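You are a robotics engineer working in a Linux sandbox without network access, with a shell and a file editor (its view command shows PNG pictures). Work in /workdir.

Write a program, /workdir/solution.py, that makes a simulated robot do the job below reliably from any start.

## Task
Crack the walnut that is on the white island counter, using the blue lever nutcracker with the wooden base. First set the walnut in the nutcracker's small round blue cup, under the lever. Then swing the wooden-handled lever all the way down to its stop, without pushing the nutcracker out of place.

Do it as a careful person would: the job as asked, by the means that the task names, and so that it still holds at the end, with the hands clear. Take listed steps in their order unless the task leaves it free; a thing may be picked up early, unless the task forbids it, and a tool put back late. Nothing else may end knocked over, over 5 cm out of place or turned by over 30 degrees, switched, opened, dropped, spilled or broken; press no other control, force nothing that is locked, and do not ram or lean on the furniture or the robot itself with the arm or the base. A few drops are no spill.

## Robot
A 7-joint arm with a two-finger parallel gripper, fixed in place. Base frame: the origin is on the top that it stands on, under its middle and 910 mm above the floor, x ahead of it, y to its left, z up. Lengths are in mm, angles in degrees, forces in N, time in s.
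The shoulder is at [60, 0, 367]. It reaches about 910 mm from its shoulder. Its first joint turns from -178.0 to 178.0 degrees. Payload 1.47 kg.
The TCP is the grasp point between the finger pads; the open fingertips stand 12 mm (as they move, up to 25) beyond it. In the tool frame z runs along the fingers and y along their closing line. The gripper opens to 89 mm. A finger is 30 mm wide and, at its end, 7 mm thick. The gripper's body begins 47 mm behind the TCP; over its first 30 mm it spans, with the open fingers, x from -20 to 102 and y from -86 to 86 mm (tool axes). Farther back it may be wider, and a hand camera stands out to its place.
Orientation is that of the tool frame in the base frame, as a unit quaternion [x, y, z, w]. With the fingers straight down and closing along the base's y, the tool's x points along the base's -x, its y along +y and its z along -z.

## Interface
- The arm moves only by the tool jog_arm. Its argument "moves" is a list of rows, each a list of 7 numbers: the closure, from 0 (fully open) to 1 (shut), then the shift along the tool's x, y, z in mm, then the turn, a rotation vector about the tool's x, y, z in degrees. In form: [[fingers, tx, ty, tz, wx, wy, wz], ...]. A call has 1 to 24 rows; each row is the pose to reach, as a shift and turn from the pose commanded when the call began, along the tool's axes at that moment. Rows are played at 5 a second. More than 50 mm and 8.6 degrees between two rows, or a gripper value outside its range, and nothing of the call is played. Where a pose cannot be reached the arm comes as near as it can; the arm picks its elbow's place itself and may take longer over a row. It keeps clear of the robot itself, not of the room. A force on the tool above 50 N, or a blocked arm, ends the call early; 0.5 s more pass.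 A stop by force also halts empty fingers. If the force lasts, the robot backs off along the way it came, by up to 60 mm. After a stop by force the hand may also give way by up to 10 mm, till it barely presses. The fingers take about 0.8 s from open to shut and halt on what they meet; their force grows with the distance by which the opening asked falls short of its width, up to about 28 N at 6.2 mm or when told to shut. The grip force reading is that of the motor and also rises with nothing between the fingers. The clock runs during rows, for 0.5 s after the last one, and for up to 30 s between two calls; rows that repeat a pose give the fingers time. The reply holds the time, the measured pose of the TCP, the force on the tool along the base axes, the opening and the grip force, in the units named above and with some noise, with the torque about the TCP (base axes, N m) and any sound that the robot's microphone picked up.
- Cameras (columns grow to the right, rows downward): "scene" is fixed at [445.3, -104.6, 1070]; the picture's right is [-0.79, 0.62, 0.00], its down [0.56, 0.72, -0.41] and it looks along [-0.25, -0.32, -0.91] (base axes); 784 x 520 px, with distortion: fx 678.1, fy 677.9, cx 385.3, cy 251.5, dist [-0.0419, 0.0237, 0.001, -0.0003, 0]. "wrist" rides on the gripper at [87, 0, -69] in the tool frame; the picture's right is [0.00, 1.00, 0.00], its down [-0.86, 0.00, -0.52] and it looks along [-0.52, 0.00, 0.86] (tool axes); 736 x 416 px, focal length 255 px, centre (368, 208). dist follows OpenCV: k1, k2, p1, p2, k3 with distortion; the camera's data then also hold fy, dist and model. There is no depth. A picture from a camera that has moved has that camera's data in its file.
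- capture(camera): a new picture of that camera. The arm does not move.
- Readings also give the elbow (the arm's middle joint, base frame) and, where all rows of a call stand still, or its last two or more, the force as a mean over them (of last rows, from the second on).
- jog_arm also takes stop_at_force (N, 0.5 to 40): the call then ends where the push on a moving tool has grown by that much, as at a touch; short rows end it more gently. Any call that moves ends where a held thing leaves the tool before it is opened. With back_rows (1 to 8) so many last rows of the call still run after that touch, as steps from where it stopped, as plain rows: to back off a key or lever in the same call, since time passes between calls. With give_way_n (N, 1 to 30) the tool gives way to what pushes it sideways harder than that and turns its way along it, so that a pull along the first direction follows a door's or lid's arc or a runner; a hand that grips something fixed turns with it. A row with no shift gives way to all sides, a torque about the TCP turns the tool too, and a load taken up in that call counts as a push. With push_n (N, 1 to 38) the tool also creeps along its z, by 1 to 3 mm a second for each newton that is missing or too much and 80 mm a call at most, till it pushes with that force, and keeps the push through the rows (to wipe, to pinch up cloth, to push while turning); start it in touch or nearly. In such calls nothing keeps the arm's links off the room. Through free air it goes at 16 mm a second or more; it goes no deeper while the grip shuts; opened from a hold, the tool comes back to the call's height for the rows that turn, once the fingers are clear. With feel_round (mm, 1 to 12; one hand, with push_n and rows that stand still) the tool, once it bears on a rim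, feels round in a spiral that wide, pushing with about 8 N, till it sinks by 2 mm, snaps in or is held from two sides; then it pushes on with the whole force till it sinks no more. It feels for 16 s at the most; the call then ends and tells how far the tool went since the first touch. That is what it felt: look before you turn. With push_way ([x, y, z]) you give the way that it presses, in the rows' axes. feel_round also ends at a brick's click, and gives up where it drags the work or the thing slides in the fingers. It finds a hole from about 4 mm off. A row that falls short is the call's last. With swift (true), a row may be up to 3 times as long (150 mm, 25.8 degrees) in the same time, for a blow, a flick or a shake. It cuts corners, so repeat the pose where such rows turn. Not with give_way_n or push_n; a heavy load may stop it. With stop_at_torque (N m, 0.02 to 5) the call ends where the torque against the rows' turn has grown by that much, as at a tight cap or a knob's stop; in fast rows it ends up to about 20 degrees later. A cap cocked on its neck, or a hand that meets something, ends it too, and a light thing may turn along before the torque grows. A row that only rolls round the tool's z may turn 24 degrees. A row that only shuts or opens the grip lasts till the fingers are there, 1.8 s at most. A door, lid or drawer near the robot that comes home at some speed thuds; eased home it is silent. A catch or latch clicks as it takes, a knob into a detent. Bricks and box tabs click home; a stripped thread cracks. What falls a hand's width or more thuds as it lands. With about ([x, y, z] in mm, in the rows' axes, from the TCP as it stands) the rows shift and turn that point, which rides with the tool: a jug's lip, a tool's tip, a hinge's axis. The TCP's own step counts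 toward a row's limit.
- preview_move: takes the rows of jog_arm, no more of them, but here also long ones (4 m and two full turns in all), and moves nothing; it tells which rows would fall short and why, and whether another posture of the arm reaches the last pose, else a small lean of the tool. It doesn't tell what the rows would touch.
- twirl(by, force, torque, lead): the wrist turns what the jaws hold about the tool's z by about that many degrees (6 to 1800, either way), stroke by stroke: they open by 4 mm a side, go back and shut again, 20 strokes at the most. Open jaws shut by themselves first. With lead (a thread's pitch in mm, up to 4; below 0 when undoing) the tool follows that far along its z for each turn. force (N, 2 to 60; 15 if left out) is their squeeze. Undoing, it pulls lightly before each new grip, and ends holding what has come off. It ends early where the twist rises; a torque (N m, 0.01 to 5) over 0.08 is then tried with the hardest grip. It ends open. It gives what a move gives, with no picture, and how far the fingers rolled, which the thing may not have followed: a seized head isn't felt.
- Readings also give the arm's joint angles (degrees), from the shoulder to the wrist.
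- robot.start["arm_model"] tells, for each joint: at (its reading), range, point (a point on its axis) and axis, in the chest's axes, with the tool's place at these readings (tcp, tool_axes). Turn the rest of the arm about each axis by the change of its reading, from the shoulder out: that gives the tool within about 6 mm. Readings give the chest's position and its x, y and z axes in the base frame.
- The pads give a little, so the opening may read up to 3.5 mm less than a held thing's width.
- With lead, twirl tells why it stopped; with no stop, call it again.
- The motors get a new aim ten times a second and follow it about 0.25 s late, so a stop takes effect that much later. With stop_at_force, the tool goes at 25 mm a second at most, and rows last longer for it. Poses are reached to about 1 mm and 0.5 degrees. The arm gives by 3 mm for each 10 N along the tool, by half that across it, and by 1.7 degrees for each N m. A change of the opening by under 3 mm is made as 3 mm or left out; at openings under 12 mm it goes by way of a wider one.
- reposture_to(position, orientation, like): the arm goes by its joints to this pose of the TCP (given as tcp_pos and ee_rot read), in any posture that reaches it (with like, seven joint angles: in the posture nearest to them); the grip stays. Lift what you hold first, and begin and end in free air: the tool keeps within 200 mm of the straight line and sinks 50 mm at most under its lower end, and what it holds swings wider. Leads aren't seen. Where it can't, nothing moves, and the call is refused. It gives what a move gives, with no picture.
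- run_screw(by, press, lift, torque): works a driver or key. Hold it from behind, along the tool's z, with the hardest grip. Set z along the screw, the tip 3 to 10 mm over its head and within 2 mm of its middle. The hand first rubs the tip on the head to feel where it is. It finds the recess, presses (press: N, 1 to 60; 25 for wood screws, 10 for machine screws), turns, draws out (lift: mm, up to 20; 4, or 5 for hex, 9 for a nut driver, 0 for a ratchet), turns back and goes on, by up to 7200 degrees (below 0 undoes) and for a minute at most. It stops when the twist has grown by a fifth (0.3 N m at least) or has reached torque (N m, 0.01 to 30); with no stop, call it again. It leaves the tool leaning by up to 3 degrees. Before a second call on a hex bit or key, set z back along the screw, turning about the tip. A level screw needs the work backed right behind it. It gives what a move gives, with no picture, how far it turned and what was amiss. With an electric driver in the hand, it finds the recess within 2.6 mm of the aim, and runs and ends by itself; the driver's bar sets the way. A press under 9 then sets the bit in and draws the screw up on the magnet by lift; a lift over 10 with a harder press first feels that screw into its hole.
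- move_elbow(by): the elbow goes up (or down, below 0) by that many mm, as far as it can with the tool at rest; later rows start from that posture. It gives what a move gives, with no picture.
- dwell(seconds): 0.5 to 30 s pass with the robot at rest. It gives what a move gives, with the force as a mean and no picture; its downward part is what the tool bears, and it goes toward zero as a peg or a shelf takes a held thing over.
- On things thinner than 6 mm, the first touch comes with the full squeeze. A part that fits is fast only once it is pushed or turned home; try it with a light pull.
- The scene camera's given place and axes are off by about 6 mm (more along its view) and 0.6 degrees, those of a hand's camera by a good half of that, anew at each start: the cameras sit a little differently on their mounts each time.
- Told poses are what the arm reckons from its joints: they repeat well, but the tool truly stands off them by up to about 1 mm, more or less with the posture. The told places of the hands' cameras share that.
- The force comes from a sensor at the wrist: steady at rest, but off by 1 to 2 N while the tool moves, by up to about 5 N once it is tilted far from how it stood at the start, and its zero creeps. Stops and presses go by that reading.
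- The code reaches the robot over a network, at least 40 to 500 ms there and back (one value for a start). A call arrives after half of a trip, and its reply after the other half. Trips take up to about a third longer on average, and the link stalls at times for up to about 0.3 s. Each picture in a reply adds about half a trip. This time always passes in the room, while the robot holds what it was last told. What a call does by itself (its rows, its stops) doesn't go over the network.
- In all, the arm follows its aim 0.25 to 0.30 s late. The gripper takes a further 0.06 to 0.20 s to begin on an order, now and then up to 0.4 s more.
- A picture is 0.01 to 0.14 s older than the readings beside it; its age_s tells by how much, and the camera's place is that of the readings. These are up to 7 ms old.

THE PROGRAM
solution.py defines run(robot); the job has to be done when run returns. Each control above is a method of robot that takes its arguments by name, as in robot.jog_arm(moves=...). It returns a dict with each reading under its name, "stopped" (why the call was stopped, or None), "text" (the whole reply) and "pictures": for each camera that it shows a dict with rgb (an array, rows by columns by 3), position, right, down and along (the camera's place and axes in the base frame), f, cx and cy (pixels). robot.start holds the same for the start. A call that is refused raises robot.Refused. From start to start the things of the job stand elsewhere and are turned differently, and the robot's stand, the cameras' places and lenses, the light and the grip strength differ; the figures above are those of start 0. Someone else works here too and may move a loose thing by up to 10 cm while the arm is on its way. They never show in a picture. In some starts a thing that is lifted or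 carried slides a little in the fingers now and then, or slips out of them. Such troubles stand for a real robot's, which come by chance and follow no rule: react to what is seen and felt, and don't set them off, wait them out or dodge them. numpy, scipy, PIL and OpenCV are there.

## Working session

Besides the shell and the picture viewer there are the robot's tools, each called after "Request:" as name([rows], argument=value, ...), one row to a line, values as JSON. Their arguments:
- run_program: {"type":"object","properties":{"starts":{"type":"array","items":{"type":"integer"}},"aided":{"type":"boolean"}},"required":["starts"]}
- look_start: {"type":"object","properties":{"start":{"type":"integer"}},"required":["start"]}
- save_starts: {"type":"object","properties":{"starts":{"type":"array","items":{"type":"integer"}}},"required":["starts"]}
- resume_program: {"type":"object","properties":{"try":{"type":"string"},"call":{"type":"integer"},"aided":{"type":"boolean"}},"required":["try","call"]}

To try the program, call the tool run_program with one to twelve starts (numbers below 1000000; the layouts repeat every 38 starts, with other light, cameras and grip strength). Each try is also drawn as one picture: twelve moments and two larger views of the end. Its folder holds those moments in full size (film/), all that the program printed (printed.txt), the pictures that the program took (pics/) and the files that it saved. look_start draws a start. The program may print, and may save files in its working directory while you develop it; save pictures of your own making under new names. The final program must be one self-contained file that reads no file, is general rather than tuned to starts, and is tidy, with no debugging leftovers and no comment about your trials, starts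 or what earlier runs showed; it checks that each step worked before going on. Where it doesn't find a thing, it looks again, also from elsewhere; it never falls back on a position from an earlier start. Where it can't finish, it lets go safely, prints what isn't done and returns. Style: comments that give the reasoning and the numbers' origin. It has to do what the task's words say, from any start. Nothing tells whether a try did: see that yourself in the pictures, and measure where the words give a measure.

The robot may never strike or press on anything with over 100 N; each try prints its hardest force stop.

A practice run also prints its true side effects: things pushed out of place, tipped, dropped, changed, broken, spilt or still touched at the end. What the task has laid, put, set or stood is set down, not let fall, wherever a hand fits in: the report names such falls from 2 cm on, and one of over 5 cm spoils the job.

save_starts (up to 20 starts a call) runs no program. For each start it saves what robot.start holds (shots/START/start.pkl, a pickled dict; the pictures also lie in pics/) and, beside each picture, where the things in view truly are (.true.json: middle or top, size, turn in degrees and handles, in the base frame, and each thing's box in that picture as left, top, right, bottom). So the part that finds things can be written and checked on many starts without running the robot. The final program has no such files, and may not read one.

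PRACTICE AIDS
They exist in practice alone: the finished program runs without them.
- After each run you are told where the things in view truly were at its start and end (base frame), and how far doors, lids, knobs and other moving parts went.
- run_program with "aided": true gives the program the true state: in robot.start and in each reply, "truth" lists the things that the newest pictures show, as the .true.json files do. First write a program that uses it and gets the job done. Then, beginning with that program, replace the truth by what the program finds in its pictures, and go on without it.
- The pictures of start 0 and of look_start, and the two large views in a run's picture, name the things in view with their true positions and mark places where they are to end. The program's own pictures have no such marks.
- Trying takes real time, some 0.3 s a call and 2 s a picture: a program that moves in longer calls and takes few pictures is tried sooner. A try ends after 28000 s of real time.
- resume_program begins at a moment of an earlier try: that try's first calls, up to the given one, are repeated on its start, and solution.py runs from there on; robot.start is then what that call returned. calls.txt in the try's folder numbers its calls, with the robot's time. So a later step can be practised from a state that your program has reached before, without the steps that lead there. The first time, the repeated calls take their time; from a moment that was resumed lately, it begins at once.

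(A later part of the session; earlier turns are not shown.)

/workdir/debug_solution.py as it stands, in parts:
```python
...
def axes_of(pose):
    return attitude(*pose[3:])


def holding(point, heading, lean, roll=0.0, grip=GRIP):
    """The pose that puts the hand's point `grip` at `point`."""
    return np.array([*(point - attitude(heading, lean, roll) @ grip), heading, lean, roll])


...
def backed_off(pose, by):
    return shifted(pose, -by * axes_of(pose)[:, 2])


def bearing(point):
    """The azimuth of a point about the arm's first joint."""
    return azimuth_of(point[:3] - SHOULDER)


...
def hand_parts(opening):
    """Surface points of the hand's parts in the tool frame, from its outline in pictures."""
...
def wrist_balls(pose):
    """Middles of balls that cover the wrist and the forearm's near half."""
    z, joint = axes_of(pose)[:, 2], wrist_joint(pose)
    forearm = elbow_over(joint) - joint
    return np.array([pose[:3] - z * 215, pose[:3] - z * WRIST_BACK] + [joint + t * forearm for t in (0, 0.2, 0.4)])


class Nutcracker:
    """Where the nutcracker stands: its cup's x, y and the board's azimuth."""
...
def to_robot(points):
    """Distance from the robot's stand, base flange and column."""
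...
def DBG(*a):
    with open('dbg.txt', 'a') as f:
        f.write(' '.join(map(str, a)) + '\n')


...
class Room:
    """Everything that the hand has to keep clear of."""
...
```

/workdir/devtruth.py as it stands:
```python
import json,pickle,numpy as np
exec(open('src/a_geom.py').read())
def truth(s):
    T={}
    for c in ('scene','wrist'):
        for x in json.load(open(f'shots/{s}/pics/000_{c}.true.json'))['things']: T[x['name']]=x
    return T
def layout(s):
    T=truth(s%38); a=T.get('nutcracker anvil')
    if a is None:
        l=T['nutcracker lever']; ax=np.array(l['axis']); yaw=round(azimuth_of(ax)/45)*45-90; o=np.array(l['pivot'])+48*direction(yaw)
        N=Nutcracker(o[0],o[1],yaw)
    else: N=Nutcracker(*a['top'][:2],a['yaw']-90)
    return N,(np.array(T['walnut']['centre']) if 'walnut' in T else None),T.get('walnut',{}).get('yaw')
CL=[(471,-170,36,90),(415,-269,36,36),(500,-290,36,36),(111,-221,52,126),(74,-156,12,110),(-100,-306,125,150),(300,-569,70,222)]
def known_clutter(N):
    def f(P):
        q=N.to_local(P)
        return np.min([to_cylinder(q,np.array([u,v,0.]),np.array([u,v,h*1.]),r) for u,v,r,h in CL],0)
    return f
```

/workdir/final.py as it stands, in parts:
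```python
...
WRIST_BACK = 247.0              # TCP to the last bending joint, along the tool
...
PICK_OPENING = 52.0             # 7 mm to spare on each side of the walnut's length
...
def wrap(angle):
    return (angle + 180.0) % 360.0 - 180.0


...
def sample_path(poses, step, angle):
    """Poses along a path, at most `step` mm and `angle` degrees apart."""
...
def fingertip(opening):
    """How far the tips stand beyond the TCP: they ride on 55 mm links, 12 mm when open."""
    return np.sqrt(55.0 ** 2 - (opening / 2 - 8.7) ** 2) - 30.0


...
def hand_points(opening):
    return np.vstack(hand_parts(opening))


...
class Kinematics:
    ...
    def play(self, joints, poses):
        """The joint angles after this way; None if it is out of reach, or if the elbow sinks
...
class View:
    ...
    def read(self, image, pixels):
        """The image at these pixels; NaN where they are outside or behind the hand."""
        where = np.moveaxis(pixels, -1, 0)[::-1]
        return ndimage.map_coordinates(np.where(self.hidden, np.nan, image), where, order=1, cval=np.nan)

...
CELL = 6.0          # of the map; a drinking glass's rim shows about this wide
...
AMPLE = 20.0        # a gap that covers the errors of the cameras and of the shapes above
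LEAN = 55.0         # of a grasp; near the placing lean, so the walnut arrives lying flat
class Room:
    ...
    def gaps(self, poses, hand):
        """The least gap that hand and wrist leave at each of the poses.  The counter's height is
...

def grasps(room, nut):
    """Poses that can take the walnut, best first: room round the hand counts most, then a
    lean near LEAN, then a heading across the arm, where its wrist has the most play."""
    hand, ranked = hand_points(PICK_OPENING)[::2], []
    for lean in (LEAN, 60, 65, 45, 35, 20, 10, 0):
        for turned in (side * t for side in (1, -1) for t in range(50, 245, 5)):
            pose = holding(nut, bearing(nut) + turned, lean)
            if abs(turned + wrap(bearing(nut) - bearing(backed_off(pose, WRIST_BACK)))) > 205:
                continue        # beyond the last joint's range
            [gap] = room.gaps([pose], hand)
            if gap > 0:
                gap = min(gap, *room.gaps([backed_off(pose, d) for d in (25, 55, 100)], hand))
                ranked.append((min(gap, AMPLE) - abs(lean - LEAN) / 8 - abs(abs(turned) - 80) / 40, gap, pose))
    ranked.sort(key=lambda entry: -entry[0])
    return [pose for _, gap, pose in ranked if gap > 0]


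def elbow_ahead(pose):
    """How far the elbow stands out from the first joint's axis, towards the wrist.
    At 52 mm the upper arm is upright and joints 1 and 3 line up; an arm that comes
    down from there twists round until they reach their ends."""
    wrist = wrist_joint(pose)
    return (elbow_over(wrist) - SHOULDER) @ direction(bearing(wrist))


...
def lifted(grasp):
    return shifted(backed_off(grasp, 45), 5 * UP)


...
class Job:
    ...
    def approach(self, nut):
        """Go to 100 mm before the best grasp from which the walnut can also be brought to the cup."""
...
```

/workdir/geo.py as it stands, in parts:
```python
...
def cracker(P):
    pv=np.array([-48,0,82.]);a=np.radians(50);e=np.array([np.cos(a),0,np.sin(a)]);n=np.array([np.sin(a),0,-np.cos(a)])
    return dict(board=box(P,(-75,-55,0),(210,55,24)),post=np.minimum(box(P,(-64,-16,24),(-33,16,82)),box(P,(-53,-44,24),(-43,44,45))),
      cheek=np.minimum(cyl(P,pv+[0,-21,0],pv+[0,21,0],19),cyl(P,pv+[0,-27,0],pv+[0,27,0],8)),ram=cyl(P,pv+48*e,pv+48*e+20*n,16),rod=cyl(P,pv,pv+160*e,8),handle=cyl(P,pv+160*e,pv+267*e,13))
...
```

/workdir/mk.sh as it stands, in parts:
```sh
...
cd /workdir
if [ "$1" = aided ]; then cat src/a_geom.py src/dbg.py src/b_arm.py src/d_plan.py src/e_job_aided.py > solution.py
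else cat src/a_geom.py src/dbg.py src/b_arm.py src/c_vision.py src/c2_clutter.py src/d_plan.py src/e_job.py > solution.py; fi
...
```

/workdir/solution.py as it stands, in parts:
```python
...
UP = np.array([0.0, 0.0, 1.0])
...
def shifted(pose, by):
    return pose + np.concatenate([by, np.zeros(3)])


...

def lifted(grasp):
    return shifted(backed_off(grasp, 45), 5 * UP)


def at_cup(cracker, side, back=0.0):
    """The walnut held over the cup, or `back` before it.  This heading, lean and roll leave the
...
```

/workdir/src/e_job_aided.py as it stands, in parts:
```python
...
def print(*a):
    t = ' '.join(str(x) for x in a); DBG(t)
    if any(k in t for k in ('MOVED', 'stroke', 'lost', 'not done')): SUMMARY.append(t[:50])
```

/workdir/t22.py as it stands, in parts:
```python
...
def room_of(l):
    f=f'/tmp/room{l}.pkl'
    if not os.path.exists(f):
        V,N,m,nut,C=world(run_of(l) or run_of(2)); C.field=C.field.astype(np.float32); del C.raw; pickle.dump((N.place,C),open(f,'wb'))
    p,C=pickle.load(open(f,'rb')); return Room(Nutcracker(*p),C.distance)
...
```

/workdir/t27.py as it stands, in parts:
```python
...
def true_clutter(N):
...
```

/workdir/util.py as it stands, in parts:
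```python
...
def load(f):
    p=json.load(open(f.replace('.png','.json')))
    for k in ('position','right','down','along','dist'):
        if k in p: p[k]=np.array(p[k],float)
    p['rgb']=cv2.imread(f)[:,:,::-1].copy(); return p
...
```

```bash
cd /workdir; export OMP_NUM_THREADS=1; cat > t29.py <<'E'
from t27 import *
p,C=pickle.load(open('/tmp/room87.pkl','rb')); N=Nutcracker(*p); R=Room(N,C.distance); tc=true_clutter(N)
w=np.array([196,-3,15.])
names='body flange box stalk cam cam2 pad+ rib+ inner+ outer+ crank+ pad- rib- inner- outer- crank-'.split()
for o in (52,44):
 parts=hand_parts(o)
 for lean in (55,65):
  for t in (90,95,100,105,110,120):
    g0=holding(w,bearing(w)+t,lean); line=''
    for g in [g0]+[backed_off(g0,d) for d in (25,55,100)]:
        P=[q@axes_of(g).T+g[:3] for q in parts]
        f=lambda fn:'%5.1f %-7s'%min((round(float(fn(q).min()),1),n) for q,n in zip(P,names))
        line+=f(to_robot)+f(R.clutter)+'%4.0f |'%(to_robot(wrist_balls(g)).min()-55)
    print(o,lean,t,line)
E
python3 t29.py
```

```text
52 55 90  -5.2 crank-   2.6 pad+     40 |-12.2 crank-  22.9 pad+     61 |-15.0 crank-  47.5 pad+     88 |  0.5 outer-  84.4 pad+    124 |
52 55 95  -1.5 crank-  -0.2 pad+     50 | -9.1 crank-  20.2 pad+     70 | -7.2 crank-  44.7 pad+     96 |  8.7 outer-  81.5 pad+    131 |
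52 55 100  -0.3 crank-  -2.9 pad+     61 | -2.4 crank-  17.3 pad+     80 |  1.3 crank-  41.6 pad+    106 | 19.7 outer-  78.0 pad+    139 |
52 55 105   2.1 crank-  -2.9 pad+     72 |  4.7 crank-  14.5 pad+     91 | 10.5 crank-  38.3 pad+    116 | 31.2 outer-  74.1 pad+    146 |
52 55 110   6.1 crank-  -2.5 pad+     83 | 12.3 crank-  11.6 pad+    102 | 20.2 crank-  34.9 pad+    126 | 42.4 outer-  69.8 pad+    153 |
52 55 120  18.7 crank-  -4.3 rib+    106 | 28.4 crank-   6.2 pad+    125 | 40.2 crank-  27.8 pad+    149 | 61.2 rib-    60.2 pad+    166 |
52 65 90   2.8 crank-   5.2 pad+     42 | -4.7 crank-  27.9 pad+     63 |-12.0 crank-  55.0 pad+     90 |  2.8 outer-  95.8 pad+    132 |
52 65 95   5.8 crank-   2.5 pad+     53 | -2.0 crank-  25.1 pad+     73 | -6.7 crank-  52.2 pad+     99 | 12.5 outer-  92.9 pad+    140 |
52 65 100   8.6 crank-  -0.2 pad+     65 |  0.7 crank-  22.2 pad+     84 |  3.3 crank-  49.1 pad+    109 | 24.7 outer-  89.4 pad+    150 |
52 65 105  11.4 crank-  -2.8 pad+     77 |  7.2 crank-  19.2 pad+     96 | 13.6 crank-  45.6 pad+    120 | 36.7 outer-  85.3 pad+    160 |
52 65 110  14.0 crank-  -1.9 pad+     89 | 15.6 crank-  16.3 pad+    108 | 24.3 crank-  42.0 pad+    132 | 49.0 outer-  80.7 pad+    171 |
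52 65 120  25.1 crank-  -2.6 pad+    113 | 33.4 crank-  10.5 pad+    132 | 46.4 crank-  34.4 pad+    156 | 66.7 rib-    70.5 pad+    194 |
44 55 90  -2.6 crank-   1.6 pad+     40 |-10.2 crank-  21.9 pad+     61 |-13.0 crank-  46.5 pad+     88 |  1.8 outer-  83.4 pad+    124 |
44 55 95  -0.5 crank-  -0.7 pad+     50 | -6.4 crank-  19.5 pad+     70 | -4.8 crank-  44.0 pad+     96 |  9.0 outer-  80.8 pad+    131 |
44 55 100   1.2 crank-  -0.9 pad+     61 | -0.1 crank-  17.0 pad+     80 |  3.7 crank-  41.3 pad+    106 | 20.0 outer-  77.7 pad+    139 |
44 55 105   4.6 crank-  -0.4 pad+     72 |  6.8 crank-  14.5 pad+     91 | 12.6 crank-  38.4 pad+    116 | 31.0 outer-  74.2 pad+    146 |
44 55 110   8.5 crank-  -0.9 pad+     83 | 14.0 crank-  12.0 pad+    102 | 21.9 crank-  35.3 pad+    126 | 42.2 crank-  70.2 pad+    153 |
44 55 120  20.1 crank-  -3.0 rib+    106 | 29.5 crank-   7.3 pad+    125 | 41.3 crank-  28.8 pad+    149 | 64.2 rib-    61.2 pad+    166 |
44 65 90   2.9 crank-   4.1 pad+     42 | -2.9 crank-  26.7 pad+     63 |-10.5 crank-  53.9 pad+     90 |  1.9 outer-  94.7 pad+    132 |
44 65 95   6.5 crank-   1.7 pad+     53 | -0.3 crank-  24.3 pad+     73 | -4.0 crank-  51.5 pad+     99 | 13.2 outer-  92.2 pad+    140 |
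44 65 100  10.0 crank-   0.5 pad+     65 |  2.7 crank-  21.8 pad+     84 |  5.6 crank-  48.6 pad+    109 | 25.0 outer-  88.9 pad+    150 |
44 65 105  13.2 crank-   0.8 pad+     77 |  9.4 crank-  19.2 pad+     96 | 15.6 crank-  45.6 pad+    120 | 37.0 outer-  85.2 pad+    160 |
44 65 110  16.2 crank-   1.0 pad+     89 | 17.4 crank-  16.6 pad+    108 | 26.0 crank-  42.3 pad+    132 | 49.2 outer-  81.0 pad+    171 |
44 65 120  26.7 crank-  -1.5 rib+    113 | 34.4 crank-  11.5 pad+    132 | 47.4 crank-  35.4 pad+    156 | 69.7 rib-    71.3 pad+    194 |
```

```bash
cd /workdir; export OMP_NUM_THREADS=1; python3 - <<'E'
s=open('final.py').read()
a=s.index('def grasps(room, nut):'); b=s.index('def elbow_ahead')
s=s[:a]+'''def grasps(room, nut):
    """Poses that can take the walnut, best first: room round the hand counts most, then a
    lean near LEAN, then a heading across the arm, where its wrist has the most play.  Last come
    those where the fingertips, and only they, are as close to a thing as the map can tell."""
    hand, ranked = hand_points(PICK_OPENING)[::2], []
    behind_tips = hand[hand[:, 2] < fingertip(PICK_OPENING) - 12]
    for lean in (LEAN, 60, 65, 45, 35, 20, 10, 0):
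        for turned in (side * t for side in (1, -1) for t in range(50, 245, 5)):
            pose = holding(nut, bearing(nut) + turned, lean)
            if abs(turned + wrap(bearing(nut) - bearing(backed_off(pose, WRIST_BACK)))) > 205:
                continue        # beyond the last joint's range
            [gap] = room.gaps([pose], hand)
            clear = gap > 0
            if -CELL / 2 < gap <= 0:
                [gap] = room.gaps([pose], behind_tips)
            if gap > 0:
                gap = min(gap, AMPLE, *room.gaps([backed_off(pose, d) for d in (25, 55, 100)], hand))
            if gap > 0:
                ranked.append((clear, gap - abs(lean - LEAN) / 8 - abs(abs(turned) - 80) / 40, pose))
    return [pose for _, _, pose in sorted(ranked, key=lambda entry: entry[:2], reverse=True)]


'''+s[b:]
open('solution.py','w').write(s)
E
cat > t30.py <<'E'
from t27 import *
l=sys.argv[1]
if l=='87': p,C=pickle.load(open('/tmp/room87.pkl','rb')); R=Room(Nutcracker(*p),C.distance)
else: R=room_of(int(l))
N=R.cracker; tc=true_clutter(N); H=hand_points(52)
for y in (60,40,25,10,-3,-15):
    line=''
    for x in (155,170,185,196,215):
        w=np.array([x,y,15.])
        if tc(w[None])[0]<19: line+='%24s'%'.'; continue
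        j=Job.__new__(Job); j.arm=A(bearing(R.cracker.origin)-54); j.kinematics=K; j.side=0; j.blocked=[]; j.room=R
        try:
            g=j.approach(w); P=np.vstack([H@axes_of(q).T+q[:3] for q in [backed_off(g,d) for d in range(0,100,10)]+sample_path([g,lifted(g)],10,5)])
            line+='%5d/%2d m%3d t%3d r%3d |'%(g[3]-bearing(w),g[4],R.gaps([g],H)[0],tc(P).min(),to_robot(P).min())
        except Unfinished: line+='%22s |'%('FAIL %d'%len(grasps(R,w)))
    print('%4d'%y,line,flush=True)
E
(python3 t30.py 87 > /tmp/c0.txt & python3 t30.py 20 > /tmp/c1.txt; wait); cat /tmp/c0.txt; echo; cat /tmp/c1.txt
```

```text
  60                 FAIL 0 |                FAIL 0 |                FAIL 0 |                       .                       .
  40                 FAIL 0 |                FAIL 0 |                FAIL 0 |                       .                       .
  25   105/65 m  0 t  1 r -3 |                FAIL 0 |                FAIL 0 |                       .                       .
  10   120/60 m  0 t  5 r  0 |  120/55 m  0 t  1 r  2 |  100/65 m -1 t -3 r -2 |                FAIL 0 |                       .
  -3   130/65 m  4 t 18 r  4 |  130/55 m  4 t 11 r  6 |  110/55 m  0 t  4 r -3 |  105/65 m -1 t  1 r  5 |   90/65 m  2 t  8 r  2 |
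 -15   145/60 m  7 t 16 r  7 |  140/55 m  7 t 18 r 12 |  120/60 m  5 t 14 r  5 |  110/65 m  4 t 13 r  5 |  100/65 m  7 t 17 r 11 |

  60  -175/45 m  0 t -3 r  4 |                FAIL 6 | -205/20 m  1 t  2 r 15 | -140/45 m  0 t 10 r 10 | -110/35 m -1 t  1 r  4 |
  40  -170/35 m  0 t -1 r  0 |                FAIL 0 |                FAIL 0 | -120/55 m  0 t  5 r  1 |                FAIL 0 |
  25                 FAIL 0 |                FAIL 0 |                FAIL 0 |                FAIL 0 |                FAIL 0 |
  10                 FAIL 0 |                FAIL 0 |  100/65 m  0 t  0 r -2 |                FAIL 0 |                FAIL 0 |
  -3   125/65 m  0 t -1 r  0 |  115/65 m  2 t  6 r -1 |  110/65 m  2 t  7 r  2 |  105/55 m  0 t  2 r  1 |                FAIL 0 |
 -15   135/65 m  2 t  4 r  2 |  125/65 m  5 t 12 r  2 |  120/65 m  5 t 12 r  9 |  115/55 m  2 t  6 r  6 |   95/55 m -1 t -7 r  4 |
```

```bash
cd /workdir; export OMP_NUM_THREADS=1; python3 - <<'E'
s=open('solution.py').read()
def rep(a,b):
    global s
    assert s.count(a)==1,(s.count(a),a)
    s=s.replace(a,b)
L='''def lifted(grasp):
    return shifted(backed_off(grasp, 45), 5 * UP)


'''
rep(L,'')
rep('def grasps(room, nut):',L+'def grasps(room, nut):')
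rep('''                gap = min(gap, AMPLE, *room.gaps([backed_off(pose, d) for d in (25, 55, 100)], hand))
''','''                gap = min(gap, AMPLE, *room.gaps([lifted(pose), *(backed_off(pose, d) for d in (25, 55, 100))], hand))
''')
open('solution.py','w').write(s)
E
(python3 t30.py 87 > /tmp/c0.txt & python3 t30.py 20 > /tmp/c1.txt; wait); cat /tmp/c0.txt; echo; cat /tmp/c1.txt
```

```text
  60                 FAIL 0 |                FAIL 0 |                FAIL 0 |                       .                       .
  40                 FAIL 0 |                FAIL 0 |                FAIL 0 |                       .                       .
  25   105/65 m  0 t  1 r -3 |                FAIL 0 |                FAIL 0 |                       .                       .
  10   120/60 m  0 t  5 r  0 |  120/55 m  0 t  1 r  2 |  100/65 m -1 t -3 r -2 |                FAIL 0 |                       .
  -3   130/65 m  4 t 18 r  4 |  130/55 m  4 t 11 r  6 |  110/55 m  0 t  4 r -3 |  105/65 m -1 t  1 r  5 |   90/65 m  2 t  8 r  2 |
 -15   145/60 m  7 t 16 r  7 |  140/55 m  7 t 18 r 12 |  120/60 m  5 t 14 r  5 |  110/65 m  4 t 13 r  5 |  100/65 m  7 t 17 r 11 |

  60  -175/45 m  0 t -3 r  4 |                FAIL 6 | -205/20 m  1 t  2 r 15 | -140/45 m  0 t 10 r 10 | -110/35 m -1 t  1 r  4 |
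  40  -170/35 m  0 t -1 r  0 |                FAIL 0 |                FAIL 0 | -125/45 m -1 t  0 r  2 |                FAIL 0 |
  25                 FAIL 0 |                FAIL 0 |                FAIL 0 |                FAIL 0 |                FAIL 0 |
  10                 FAIL 0 |                FAIL 0 |  100/65 m  0 t  0 r -2 |                FAIL 0 |                FAIL 0 |
  -3   125/65 m  0 t -1 r  0 |  115/65 m  2 t  6 r -1 |  110/65 m  2 t  7 r  2 |  105/55 m  0 t  2 r  1 |                FAIL 0 |
 -15   135/65 m  2 t  4 r  2 |  125/65 m  5 t 12 r  2 |  120/65 m  5 t 12 r  9 |  115/55 m  2 t  6 r  6 |   95/55 m -1 t -7 r  4 |
```

Request:
run_program(starts=[87])

```text
start 87: the program ran to its end; ended at 157 s after 77 calls; force stops 0; side effects: none; picture: runs/030_start87/film.png
truly, at the start (base frame, mm): walnut middle [228.0, -69.0, 15.0], turned -117.0 degrees; nutcracker anvil top [445.0, -403.0, 32.0], turned -135.0 degrees; nutcracker lever middle [406.0, -364.0, 204.0], turned to -0.0 degrees (shut 0.0, open 55.0); canister lid middle [636.0, 212.0, 202.0], turned -45.0 degrees
truly, at the end (base frame, mm): nutcracker anvil top [446.0, -403.0, 32.0], turned -135.0 degrees; nutcracker lever middle [406.0, -364.0, 204.0], turned to -0.0 degrees (shut 0.0, open 55.0); nutcracker middle [398.0, -355.0, 51.0], turned -135.0 degrees; batter jug middle [518.0, -188.0, 63.0], turned -105.0 degrees
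truly, parts that move: nutcracker lever turns from 0 (shut) to 55 (open) degrees: -0 at the start, -0 to 55 on the way, -0 at the end; citrus press lever turns from 0 (shut) to 55 (open) degrees: -0 at the start, -0 to -0 on the way, -0 at the end; waffle iron lid turns from 0 (shut) to 102 (open) degrees: -0 at the start, -0 to -0 on the way, -0 at the end; napkin drawer slides from 0 (shut) to 316 (open) mm: 0 at the start, 0 to 0 on the way, 0 at the end; cookie mold drawer slides from 0 (shut) to 316 (open) mm: 0 at the start, 0 to 0 on the way, 0 at the end; waffle iron switch turns from 0 (shut) to 44 (open) degrees: -0 at the start, -0 to -0 on the way, -0 at the end
The walnut is cracked: the lever has been down to its stop.
```

View /workdir/runs/030_start87/film.png

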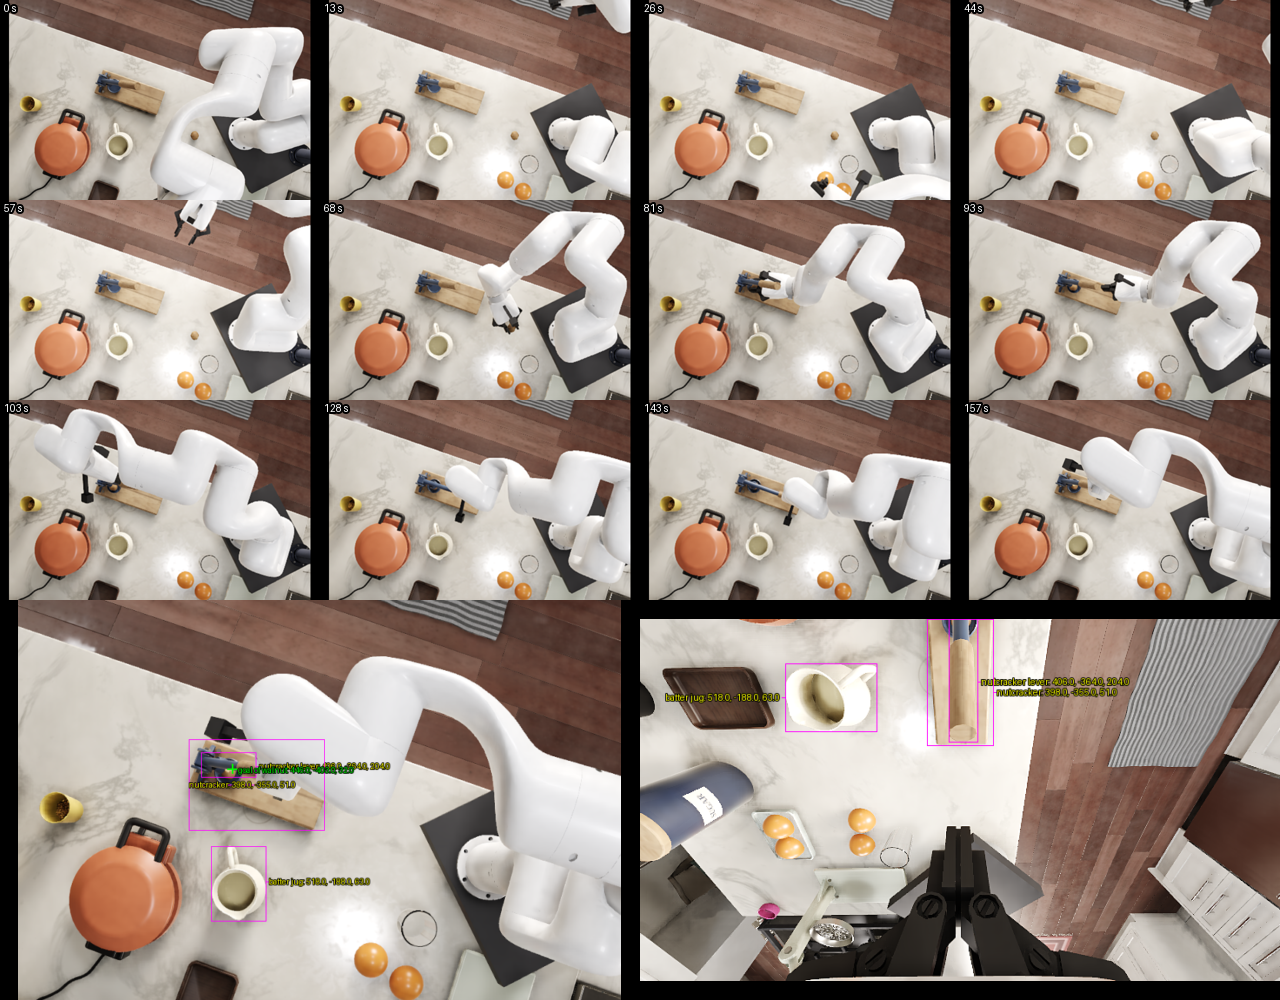

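```bash
cd /workdir; export OMP_NUM_THREADS=1; python3 - <<'E'
s=open('solution.py').read()
def rep(a,b):
    global s
    assert s.count(a)==1,(s.count(a),a)
    s=s.replace(a,b)
rep('''                gap = min(gap, AMPLE, *room.gaps([lifted(pose), *(backed_off(pose, d) for d in (25, 55, 100))], hand))
''','''                way_in_and_out = [backed_off(pose, d) for d in (20, 35, 50, 70, 100)] + [lifted(pose)]
                gap = min(gap, AMPLE, *room.gaps(way_in_and_out, hand))
''')
rep('hand, ranked = hand_points(PICK_OPENING)[::2], []','hand, ranked = hand_points(PICK_OPENING), []')
open('solution.py','w').write(s)
E
python3 - <<'E'
import time
from t27 import *
R=room_of(2); t=time.time(); g=grasps(R,np.array([200,-250,15.])); print(len(g),time.time()-t,len(hand_points(52)))
E
(python3 t30.py 87 > /tmp/c0.txt & python3 t30.py 20 > /tmp/c1.txt; wait); cat /tmp/c0.txt; echo; cat /tmp/c1.txt
```

```text
451 7.103781461715698 1479
  60                 FAIL 0 |                FAIL 0 |                FAIL 0 |                       .                       .
  40                 FAIL 0 |                FAIL 0 |                FAIL 0 |                       .                       .
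  25                 FAIL 0 |                FAIL 0 |                FAIL 0 |                       .                       .
  10   120/60 m  0 t  5 r  0 |  115/55 m  1 t  4 r -1 |                FAIL 0 |                FAIL 0 |                       .
  -3   135/65 m  4 t 11 r  5 |  130/55 m  4 t 11 r  6 |  115/55 m  1 t  4 r  2 |  105/65 m -1 t  1 r  5 |   90/65 m  2 t  8 r  2 |
 -15   145/60 m  7 t 16 r  7 |  135/60 m  8 t 20 r  9 |  120/60 m  5 t 14 r  5 |  110/65 m  4 t 13 r  5 |  100/65 m  7 t 17 r 11 |

  60  -185/35 m  1 t  0 r  5 |                FAIL 6 | -205/20 m  1 t  2 r 15 | -140/45 m  0 t 10 r 10 | -110/35 m -1 t  1 r  4 |
  40  -170/35 m  0 t -1 r  0 |                FAIL 0 |                FAIL 0 |                FAIL 0 |                FAIL 0 |
  25                 FAIL 0 |                FAIL 0 |                FAIL 0 |                FAIL 0 |                FAIL 0 |
  10                 FAIL 0 |                FAIL 0 |                FAIL 0 |                FAIL 0 |                FAIL 0 |
  -3   125/65 m  0 t -1 r  0 |  115/65 m  2 t  6 r -1 |  110/65 m  2 t  7 r  2 |  105/55 m  0 t  2 r  1 |                FAIL 0 |
 -15   135/65 m  2 t  4 r  2 |  125/65 m  5 t 12 r  2 |  120/65 m  5 t 12 r  9 |  115/55 m  2 t  6 r  6 |   95/55 m -1 t -7 r  4 |
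```

Request:
resume_program(try="029_start87", call=39)

```text
start 87: the program ran to its end; ended at 243 s after 87 calls; force stops 0; side effects: none; picture: runs/031_start87/film.png
truly, at the start (base frame, mm): walnut middle [228.0, -69.0, 15.0], turned -117.0 degrees; nutcracker anvil top [445.0, -403.0, 32.0], turned -135.0 degrees; nutcracker lever middle [406.0, -364.0, 204.0], turned to -0.0 degrees (shut 0.0, open 55.0); canister lid middle [636.0, 212.0, 202.0], turned -45.0 degrees
truly, at the end (base frame, mm): nutcracker anvil top [445.0, -403.0, 32.0], turned -135.0 degrees; nutcracker lever middle [406.0, -364.0, 204.0], turned to -0.0 degrees (shut 0.0, open 55.0); nutcracker middle [398.0, -355.0, 51.0], turned -135.0 degrees; batter jug middle [518.0, -188.0, 63.0], turned -105.0 degrees
truly, parts that move: nutcracker lever turns from 0 (shut) to 55 (open) degrees: -0 at the start, -0 to 55 on the way, -0 at the end; waffle iron lid turns from 0 (shut) to 102 (open) degrees: -0 at the start, -0 to -0 on the way, -0 at the end; waffle iron switch turns from 0 (shut) to 44 (open) degrees: -0 at the start, -0 to -0 on the way, -0 at the end; citrus press lever turns from 0 (shut) to 55 (open) degrees: -0 at the start, -0 to -0 on the way, -0 at the end; cookie mold drawer slides from 0 (shut) to 316 (open) mm: 0 at the start, 0 to 0 on the way, 0 at the end; napkin drawer slides from 0 (shut) to 316 (open) mm: 0 at the start, 0 to 0 on the way, 0 at the end
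The walnut is cracked: the lever has been down to its stop.
```

View /workdir/runs/031_start87/film.png

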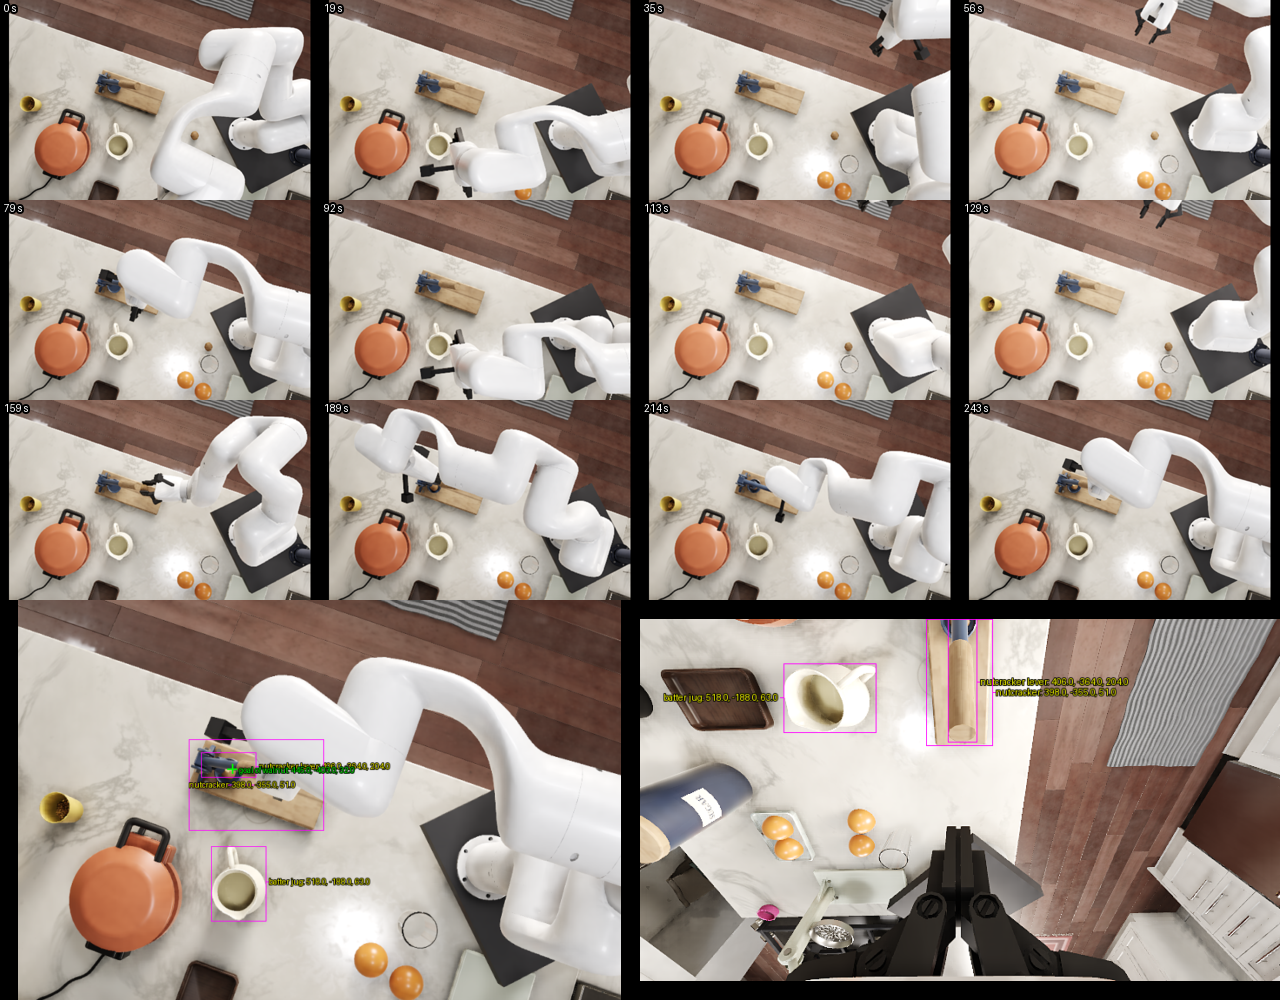

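```bash
cd /workdir; cat runs/031_start87/calls.txt | tr '\n' ';' | cut -c700-2600; python3 - <<'E'
import glob,cv2,numpy as np
f=sorted(glob.glob('runs/031_start87/pics/*wrist.png'))[-9:-3]; print(f)
ims=[cv2.resize(cv2.imread(x),None,fx=.85,fy=.85) for x in f]
cv2.imwrite('/tmp/last.png',np.vstack([np.hstack(ims[i:i+2]) for i in (0,2,4)]))
E
```

```text
s reposture_to;40 78.8 s jog_arm;41 79.7 s reposture_to;42 80.7 s jog_arm;43 80.8 s capture;44 85.2 s jog_arm;45 85.3 s capture;46 88.0 s jog_arm;47 88.1 s capture;48 90.0 s jog_arm;49 90.1 s capture;50 92.0 s jog_arm;51 92.1 s capture;52 94.0 s jog_arm;53 94.1 s capture;54 99.0 s jog_arm;55 99.1 s capture;56 101.0 s jog_arm;57 101.1 s capture;58 103.8 s jog_arm;59 103.9 s capture;60 106.0 s jog_arm;61 106.0 s capture;62 111.0 s jog_arm;63 113.0 s reposture_to;64 118.2 s jog_arm;65 121.5 s jog_arm;66 123.1 s preview_move;67 123.9 s preview_move;68 129.4 s jog_arm;69 132.6 s jog_arm;70 132.7 s capture;71 136.0 s jog_arm;72 136.1 s capture;73 137.8 s jog_arm;74 139.5 s jog_arm;75 139.6 s capture;76 141.1 s jog_arm;77 143.1 s preview_move;78 144.3 s jog_arm;79 144.4 s capture;80 147.8 s jog_arm;81 147.9 s capture;82 150.2 s jog_arm;83 152.0 s jog_arm;84 153.5 s jog_arm;85 153.7 s preview_move;86 159.2 s jog_arm;87 159.2 s capture;88 161.0 s jog_arm;89 163.4 s jog_arm;90 163.5 s capture;91 164.5 s jog_arm;92 167.0 s jog_arm;93 167.9 s jog_arm;94 169.5 s jog_arm;95 171.8 s jog_arm;96 173.4 s jog_arm;97 173.5 s capture;98 175.7 s jog_arm;99 178.2 s preview_move;100 183.6 s jog_arm;101 189.0 s jog_arm;102 189.1 s capture;103 192.6 s jog_arm;104 194.4 s jog_arm;105 196.2 s jog_arm;106 198.1 s jog_arm;107 199.9 s jog_arm;108 201.8 s jog_arm;109 204.8 s jog_arm;110 206.4 s jog_arm;111 210.4 s jog_arm;112 213.7 s jog_arm;113 215.5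 s jog_arm;114 217.3 s jog_arm;115 219.2 s jog_arm;116 221.0 s jog_arm;117 222.9 s jog_arm;118 225.9 s jog_arm;119 228.6 s jog_arm;120 232.5 s jog_arm;121 232.6 s capture;122 233.0 s preview_move;123 238.6 s jog_arm;124 239.5 s jog_arm;125 242.1 s jog_arm;126 242.9 s reposture_to;
['runs/031_start87/pics/091_wrist.png', 'runs/031_start87/pics/095_wrist.png', 'runs/031_start87/pics/099_wrist.png', 'runs/031_start87/pics/102_wrist.png', 'runs/031_start87/pics/109_wrist.png', 'runs/031_start87/pics/112_wrist.png']
```

View /tmp/last.png

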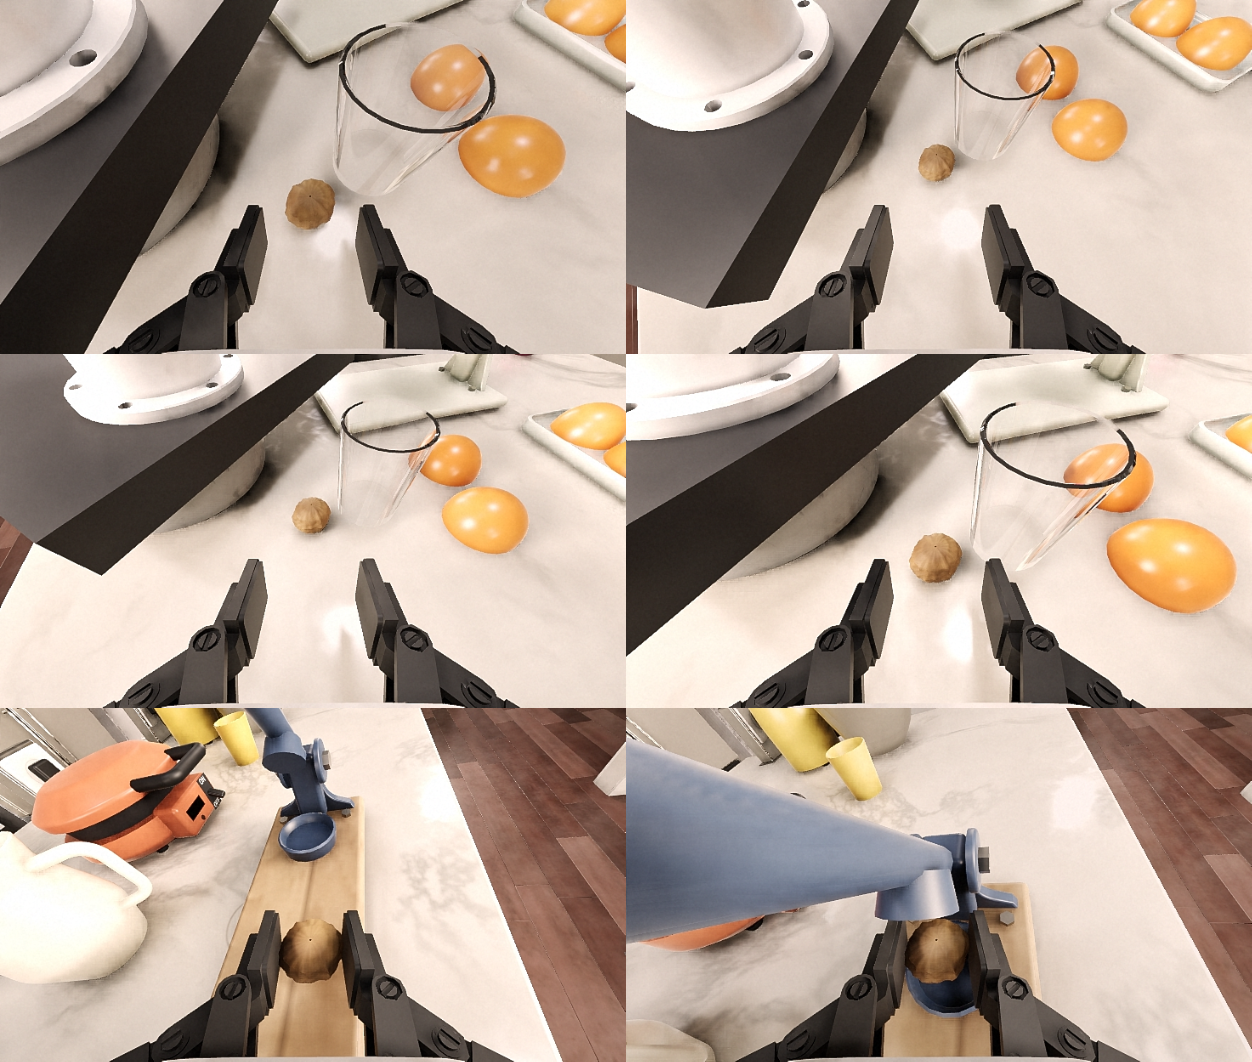

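```bash
cd /workdir; export OMP_NUM_THREADS=1; python3 - <<'E'
s=open('solution.py').read()
def rep(a,b):
    global s
    assert s.count(a)==1,(s.count(a),a)
    s=s.replace(a,b)
rep('''    lean near LEAN, then a heading across the arm, where its wrist has the most play.  Last come
    those where the fingertips, and only they, are as close to a thing as the map can tell."""
''','''    lean near LEAN, then a heading across the arm, where its wrist has the most play.  Last come
    those in which the fingertips, and only they, may brush a thing, by one cell of the map at most."""
''')
open('solution.py','w').write(s)
E
cp solution.py final.py; awk 'length>120' solution.py; sed -n '/^def lifted/,/^def elbow_ahead/p' solution.py
(timeout 570 python3 t18.py 0 > /tmp/b0.txt &  timeout 570 python3 t18.py 1 > /tmp/b1.txt; wait); cat /tmp/b0.txt /tmp/b1.txt | sort -n | sed -E 's/\(z[^)]*\)//g' | awk '{printf "%s; ", $0}' | sed -E 's/ +/ /g' | cut -c1-2600
```

```text
def lifted(grasp):
    return shifted(backed_off(grasp, 45), 5 * UP)


def grasps(room, nut):
    """Poses that can take the walnut, best first: room round the hand counts most, then a
    lean near LEAN, then a heading across the arm, where its wrist has the most play.  Last come
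    those in which the fingertips, and only they, may brush a thing, by one cell of the map at most."""
    hand, ranked = hand_points(PICK_OPENING), []
    behind_tips = hand[hand[:, 2] < fingertip(PICK_OPENING) - 12]
    for lean in (LEAN, 60, 65, 45, 35, 20, 10, 0):
        for turned in (side * t for side in (1, -1) for t in range(50, 245, 5)):
            pose = holding(nut, bearing(nut) + turned, lean)
            if abs(turned + wrap(bearing(nut) - bearing(backed_off(pose, WRIST_BACK)))) > 205:
                continue        # beyond the last joint's range
            [gap] = room.gaps([pose], hand)
            clear = gap > 0
            if -CELL / 2 < gap <= 0:
                [gap] = room.gaps([pose], behind_tips)
            if gap > 0:
                way_in_and_out = [backed_off(pose, d) for d in (20, 35, 50, 70, 100)] + [lifted(pose)]
                gap = min(gap, AMPLE, *room.gaps(way_in_and_out, hand))
            if gap > 0:
                ranked.append((clear, gap - abs(lean - LEAN) / 8 - abs(abs(turned) - 80) / 40, pose))
    return [pose for _, _, pose in sorted(ranked, key=lambda entry: entry[:2], reverse=True)]


def elbow_ahead(pose):
0 [ 141. -199.] 12s 3 [g 95 55] 2 2 2 3 f0.60 1 1 R; 1 [ 212. -308.] 12s 3 [g 80 55] 2 1 2 3 f0.60 1 1 R; 2 [ 120. -211.] 11s 3 [g 90 55] 2 2 2 3 f0.60 1 1 R; 3 [ 93. -196.] 10s 3 [g 110 55] 2 2 2 3 f0.60 1 1 R; 4 [ 77. -159.] 9s 3 [g 140 55] 2 1 2 3 f0.45 1 1 R; 5 [ 248. -212.] 11s 3 [g 80 55] 2 2 2 3 f0.60 1 1 R; 6 [ 155. -276.] 10s 3 [g 80 55] 2 1 2 3 f0.45 1 1 R; 7 [ 163. -277.] 11s 3 [g 80 55] 2 2 2 3 f0.60 1 1 R; 8 [ 143. -298.] 11s 3 [g 80 55] 2 2 2 3 f0.60 1 1 R; 9 [ 240. -293.] 10s 3 [g 80 55] 2 1 2 3 f0.45 1 1 R; 10 [175. -4.] 8s 3 [g 120 55] 2 2 2 3 f0.60 1 1 R; 11 [228. -69.] 15s 3 [g 115 55] 2 2 2 3 f0.60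 1 1 R; 12 [168. -10.] 13s 3 [g 135 55] 2 1 2 3 f0.60 1 1 R; 13 [ 337. -171.] 13s 3 [g 80 55] 2 1 2 3 f0.45 1 1 R; 14 [ 86. -158.] 10s 3 [g 135 55] 2 1 2 3 f0.45 1 1 R; 15 [ 236. -377.] 13s 2 [g 80 55] 2 1 2 3 f0.60 1 1 R; 16 [160. -21.] 20s 3 [g -215 65] 2 2 2 3 f0.60 1 1 R; 17 [ 258. -125.] 15s 3 [g 90 55] 2 2 2 3 f0.60 1 1 R; 18 [ 187. -110.] 22s 3 [g -130 55] 2 1 2 3 f0.60 1 1 R; 19 [ 313. -183.] 12s 3 [g 80 55] 2 1 2 3 f0.45 1 1 R; 20 [165. -42.] 8s 3 [g 150 65] 2 1 2 3 f0.45 1 1 R; 21 [ 46. -193.] 11s 3 [g 125 55] 2 1 2 2 f0.30 1 1 R; 22 [ 27. -187.] 14s 3 [g -120 55] 2 1 2 3 f0.45 1 1 R; 23 [ 284. -114.] 13s 3 [g 80 55] 2 1 2 3 f0.45 1 1 R; 24 [ 86. -190.] 11s 3 [g 115 55] 2 2 2 3 f0.60 1 1 R; 25 [159. -59.] 8s 3 [g 165 65] 2 1 2 3 f0.45 1 1 R; 26 [ 233. -112.] 14s 3 [g 115 55] 2 1 2 3 f0.60 1 1 R; 27 [ 203. -367.] 11s 2 [g 80 55] 2 1 2 3 f0.45 1 1 R; 28 [ 104. -243.] 15s 3 [g 80 55] 2 2 2 3 f0.60 1 1 R; 29 [ 201. -247.] 13s 3 [g 80 55] 2 1 2 3 f0.45 1 1 R; 30 [ 304. -117.] 13s 3 [g 80 55] 2 2 2 3 f0.45 1 1 R; 31 [ 286. -148.] 13s 3 [g 80 55] 2 2 2 3 f0.60 1 1 R; 32 [ 93. -170.] 9s 3 [g 125 55] 2 1 2 3 f0.45 1 1 R; 33 [165. -24.] 24s 3 [g 150 60] 2 1 2 3 f0.60 1 1 R; 34 [ 61. -191.] 12s 3 [g 120 55] 2 2 2 3 f0.60 1 1 R; 35 [ 180. -193.] 13s 3 [g 90 55] 2 1 2 3 f0.45 1 1 R; 36 [ 229. -378.] 12s 2 [g 80 55] 2 1 2 3 f0.60 1 1 R; 37 [ 180. -323.] 13s 3 [g 80 55] 2 1 2 3 f0.60 1 1 R; 
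```

```bash
cd /workdir; cmp solution.py final.py && echo same; python3 -c "import solution"; grep -c "DBG\|truth" solution.py; ls runs | tail -4
```

```text
same
0
029_start86
029_start87
030_start87
031_start87
```

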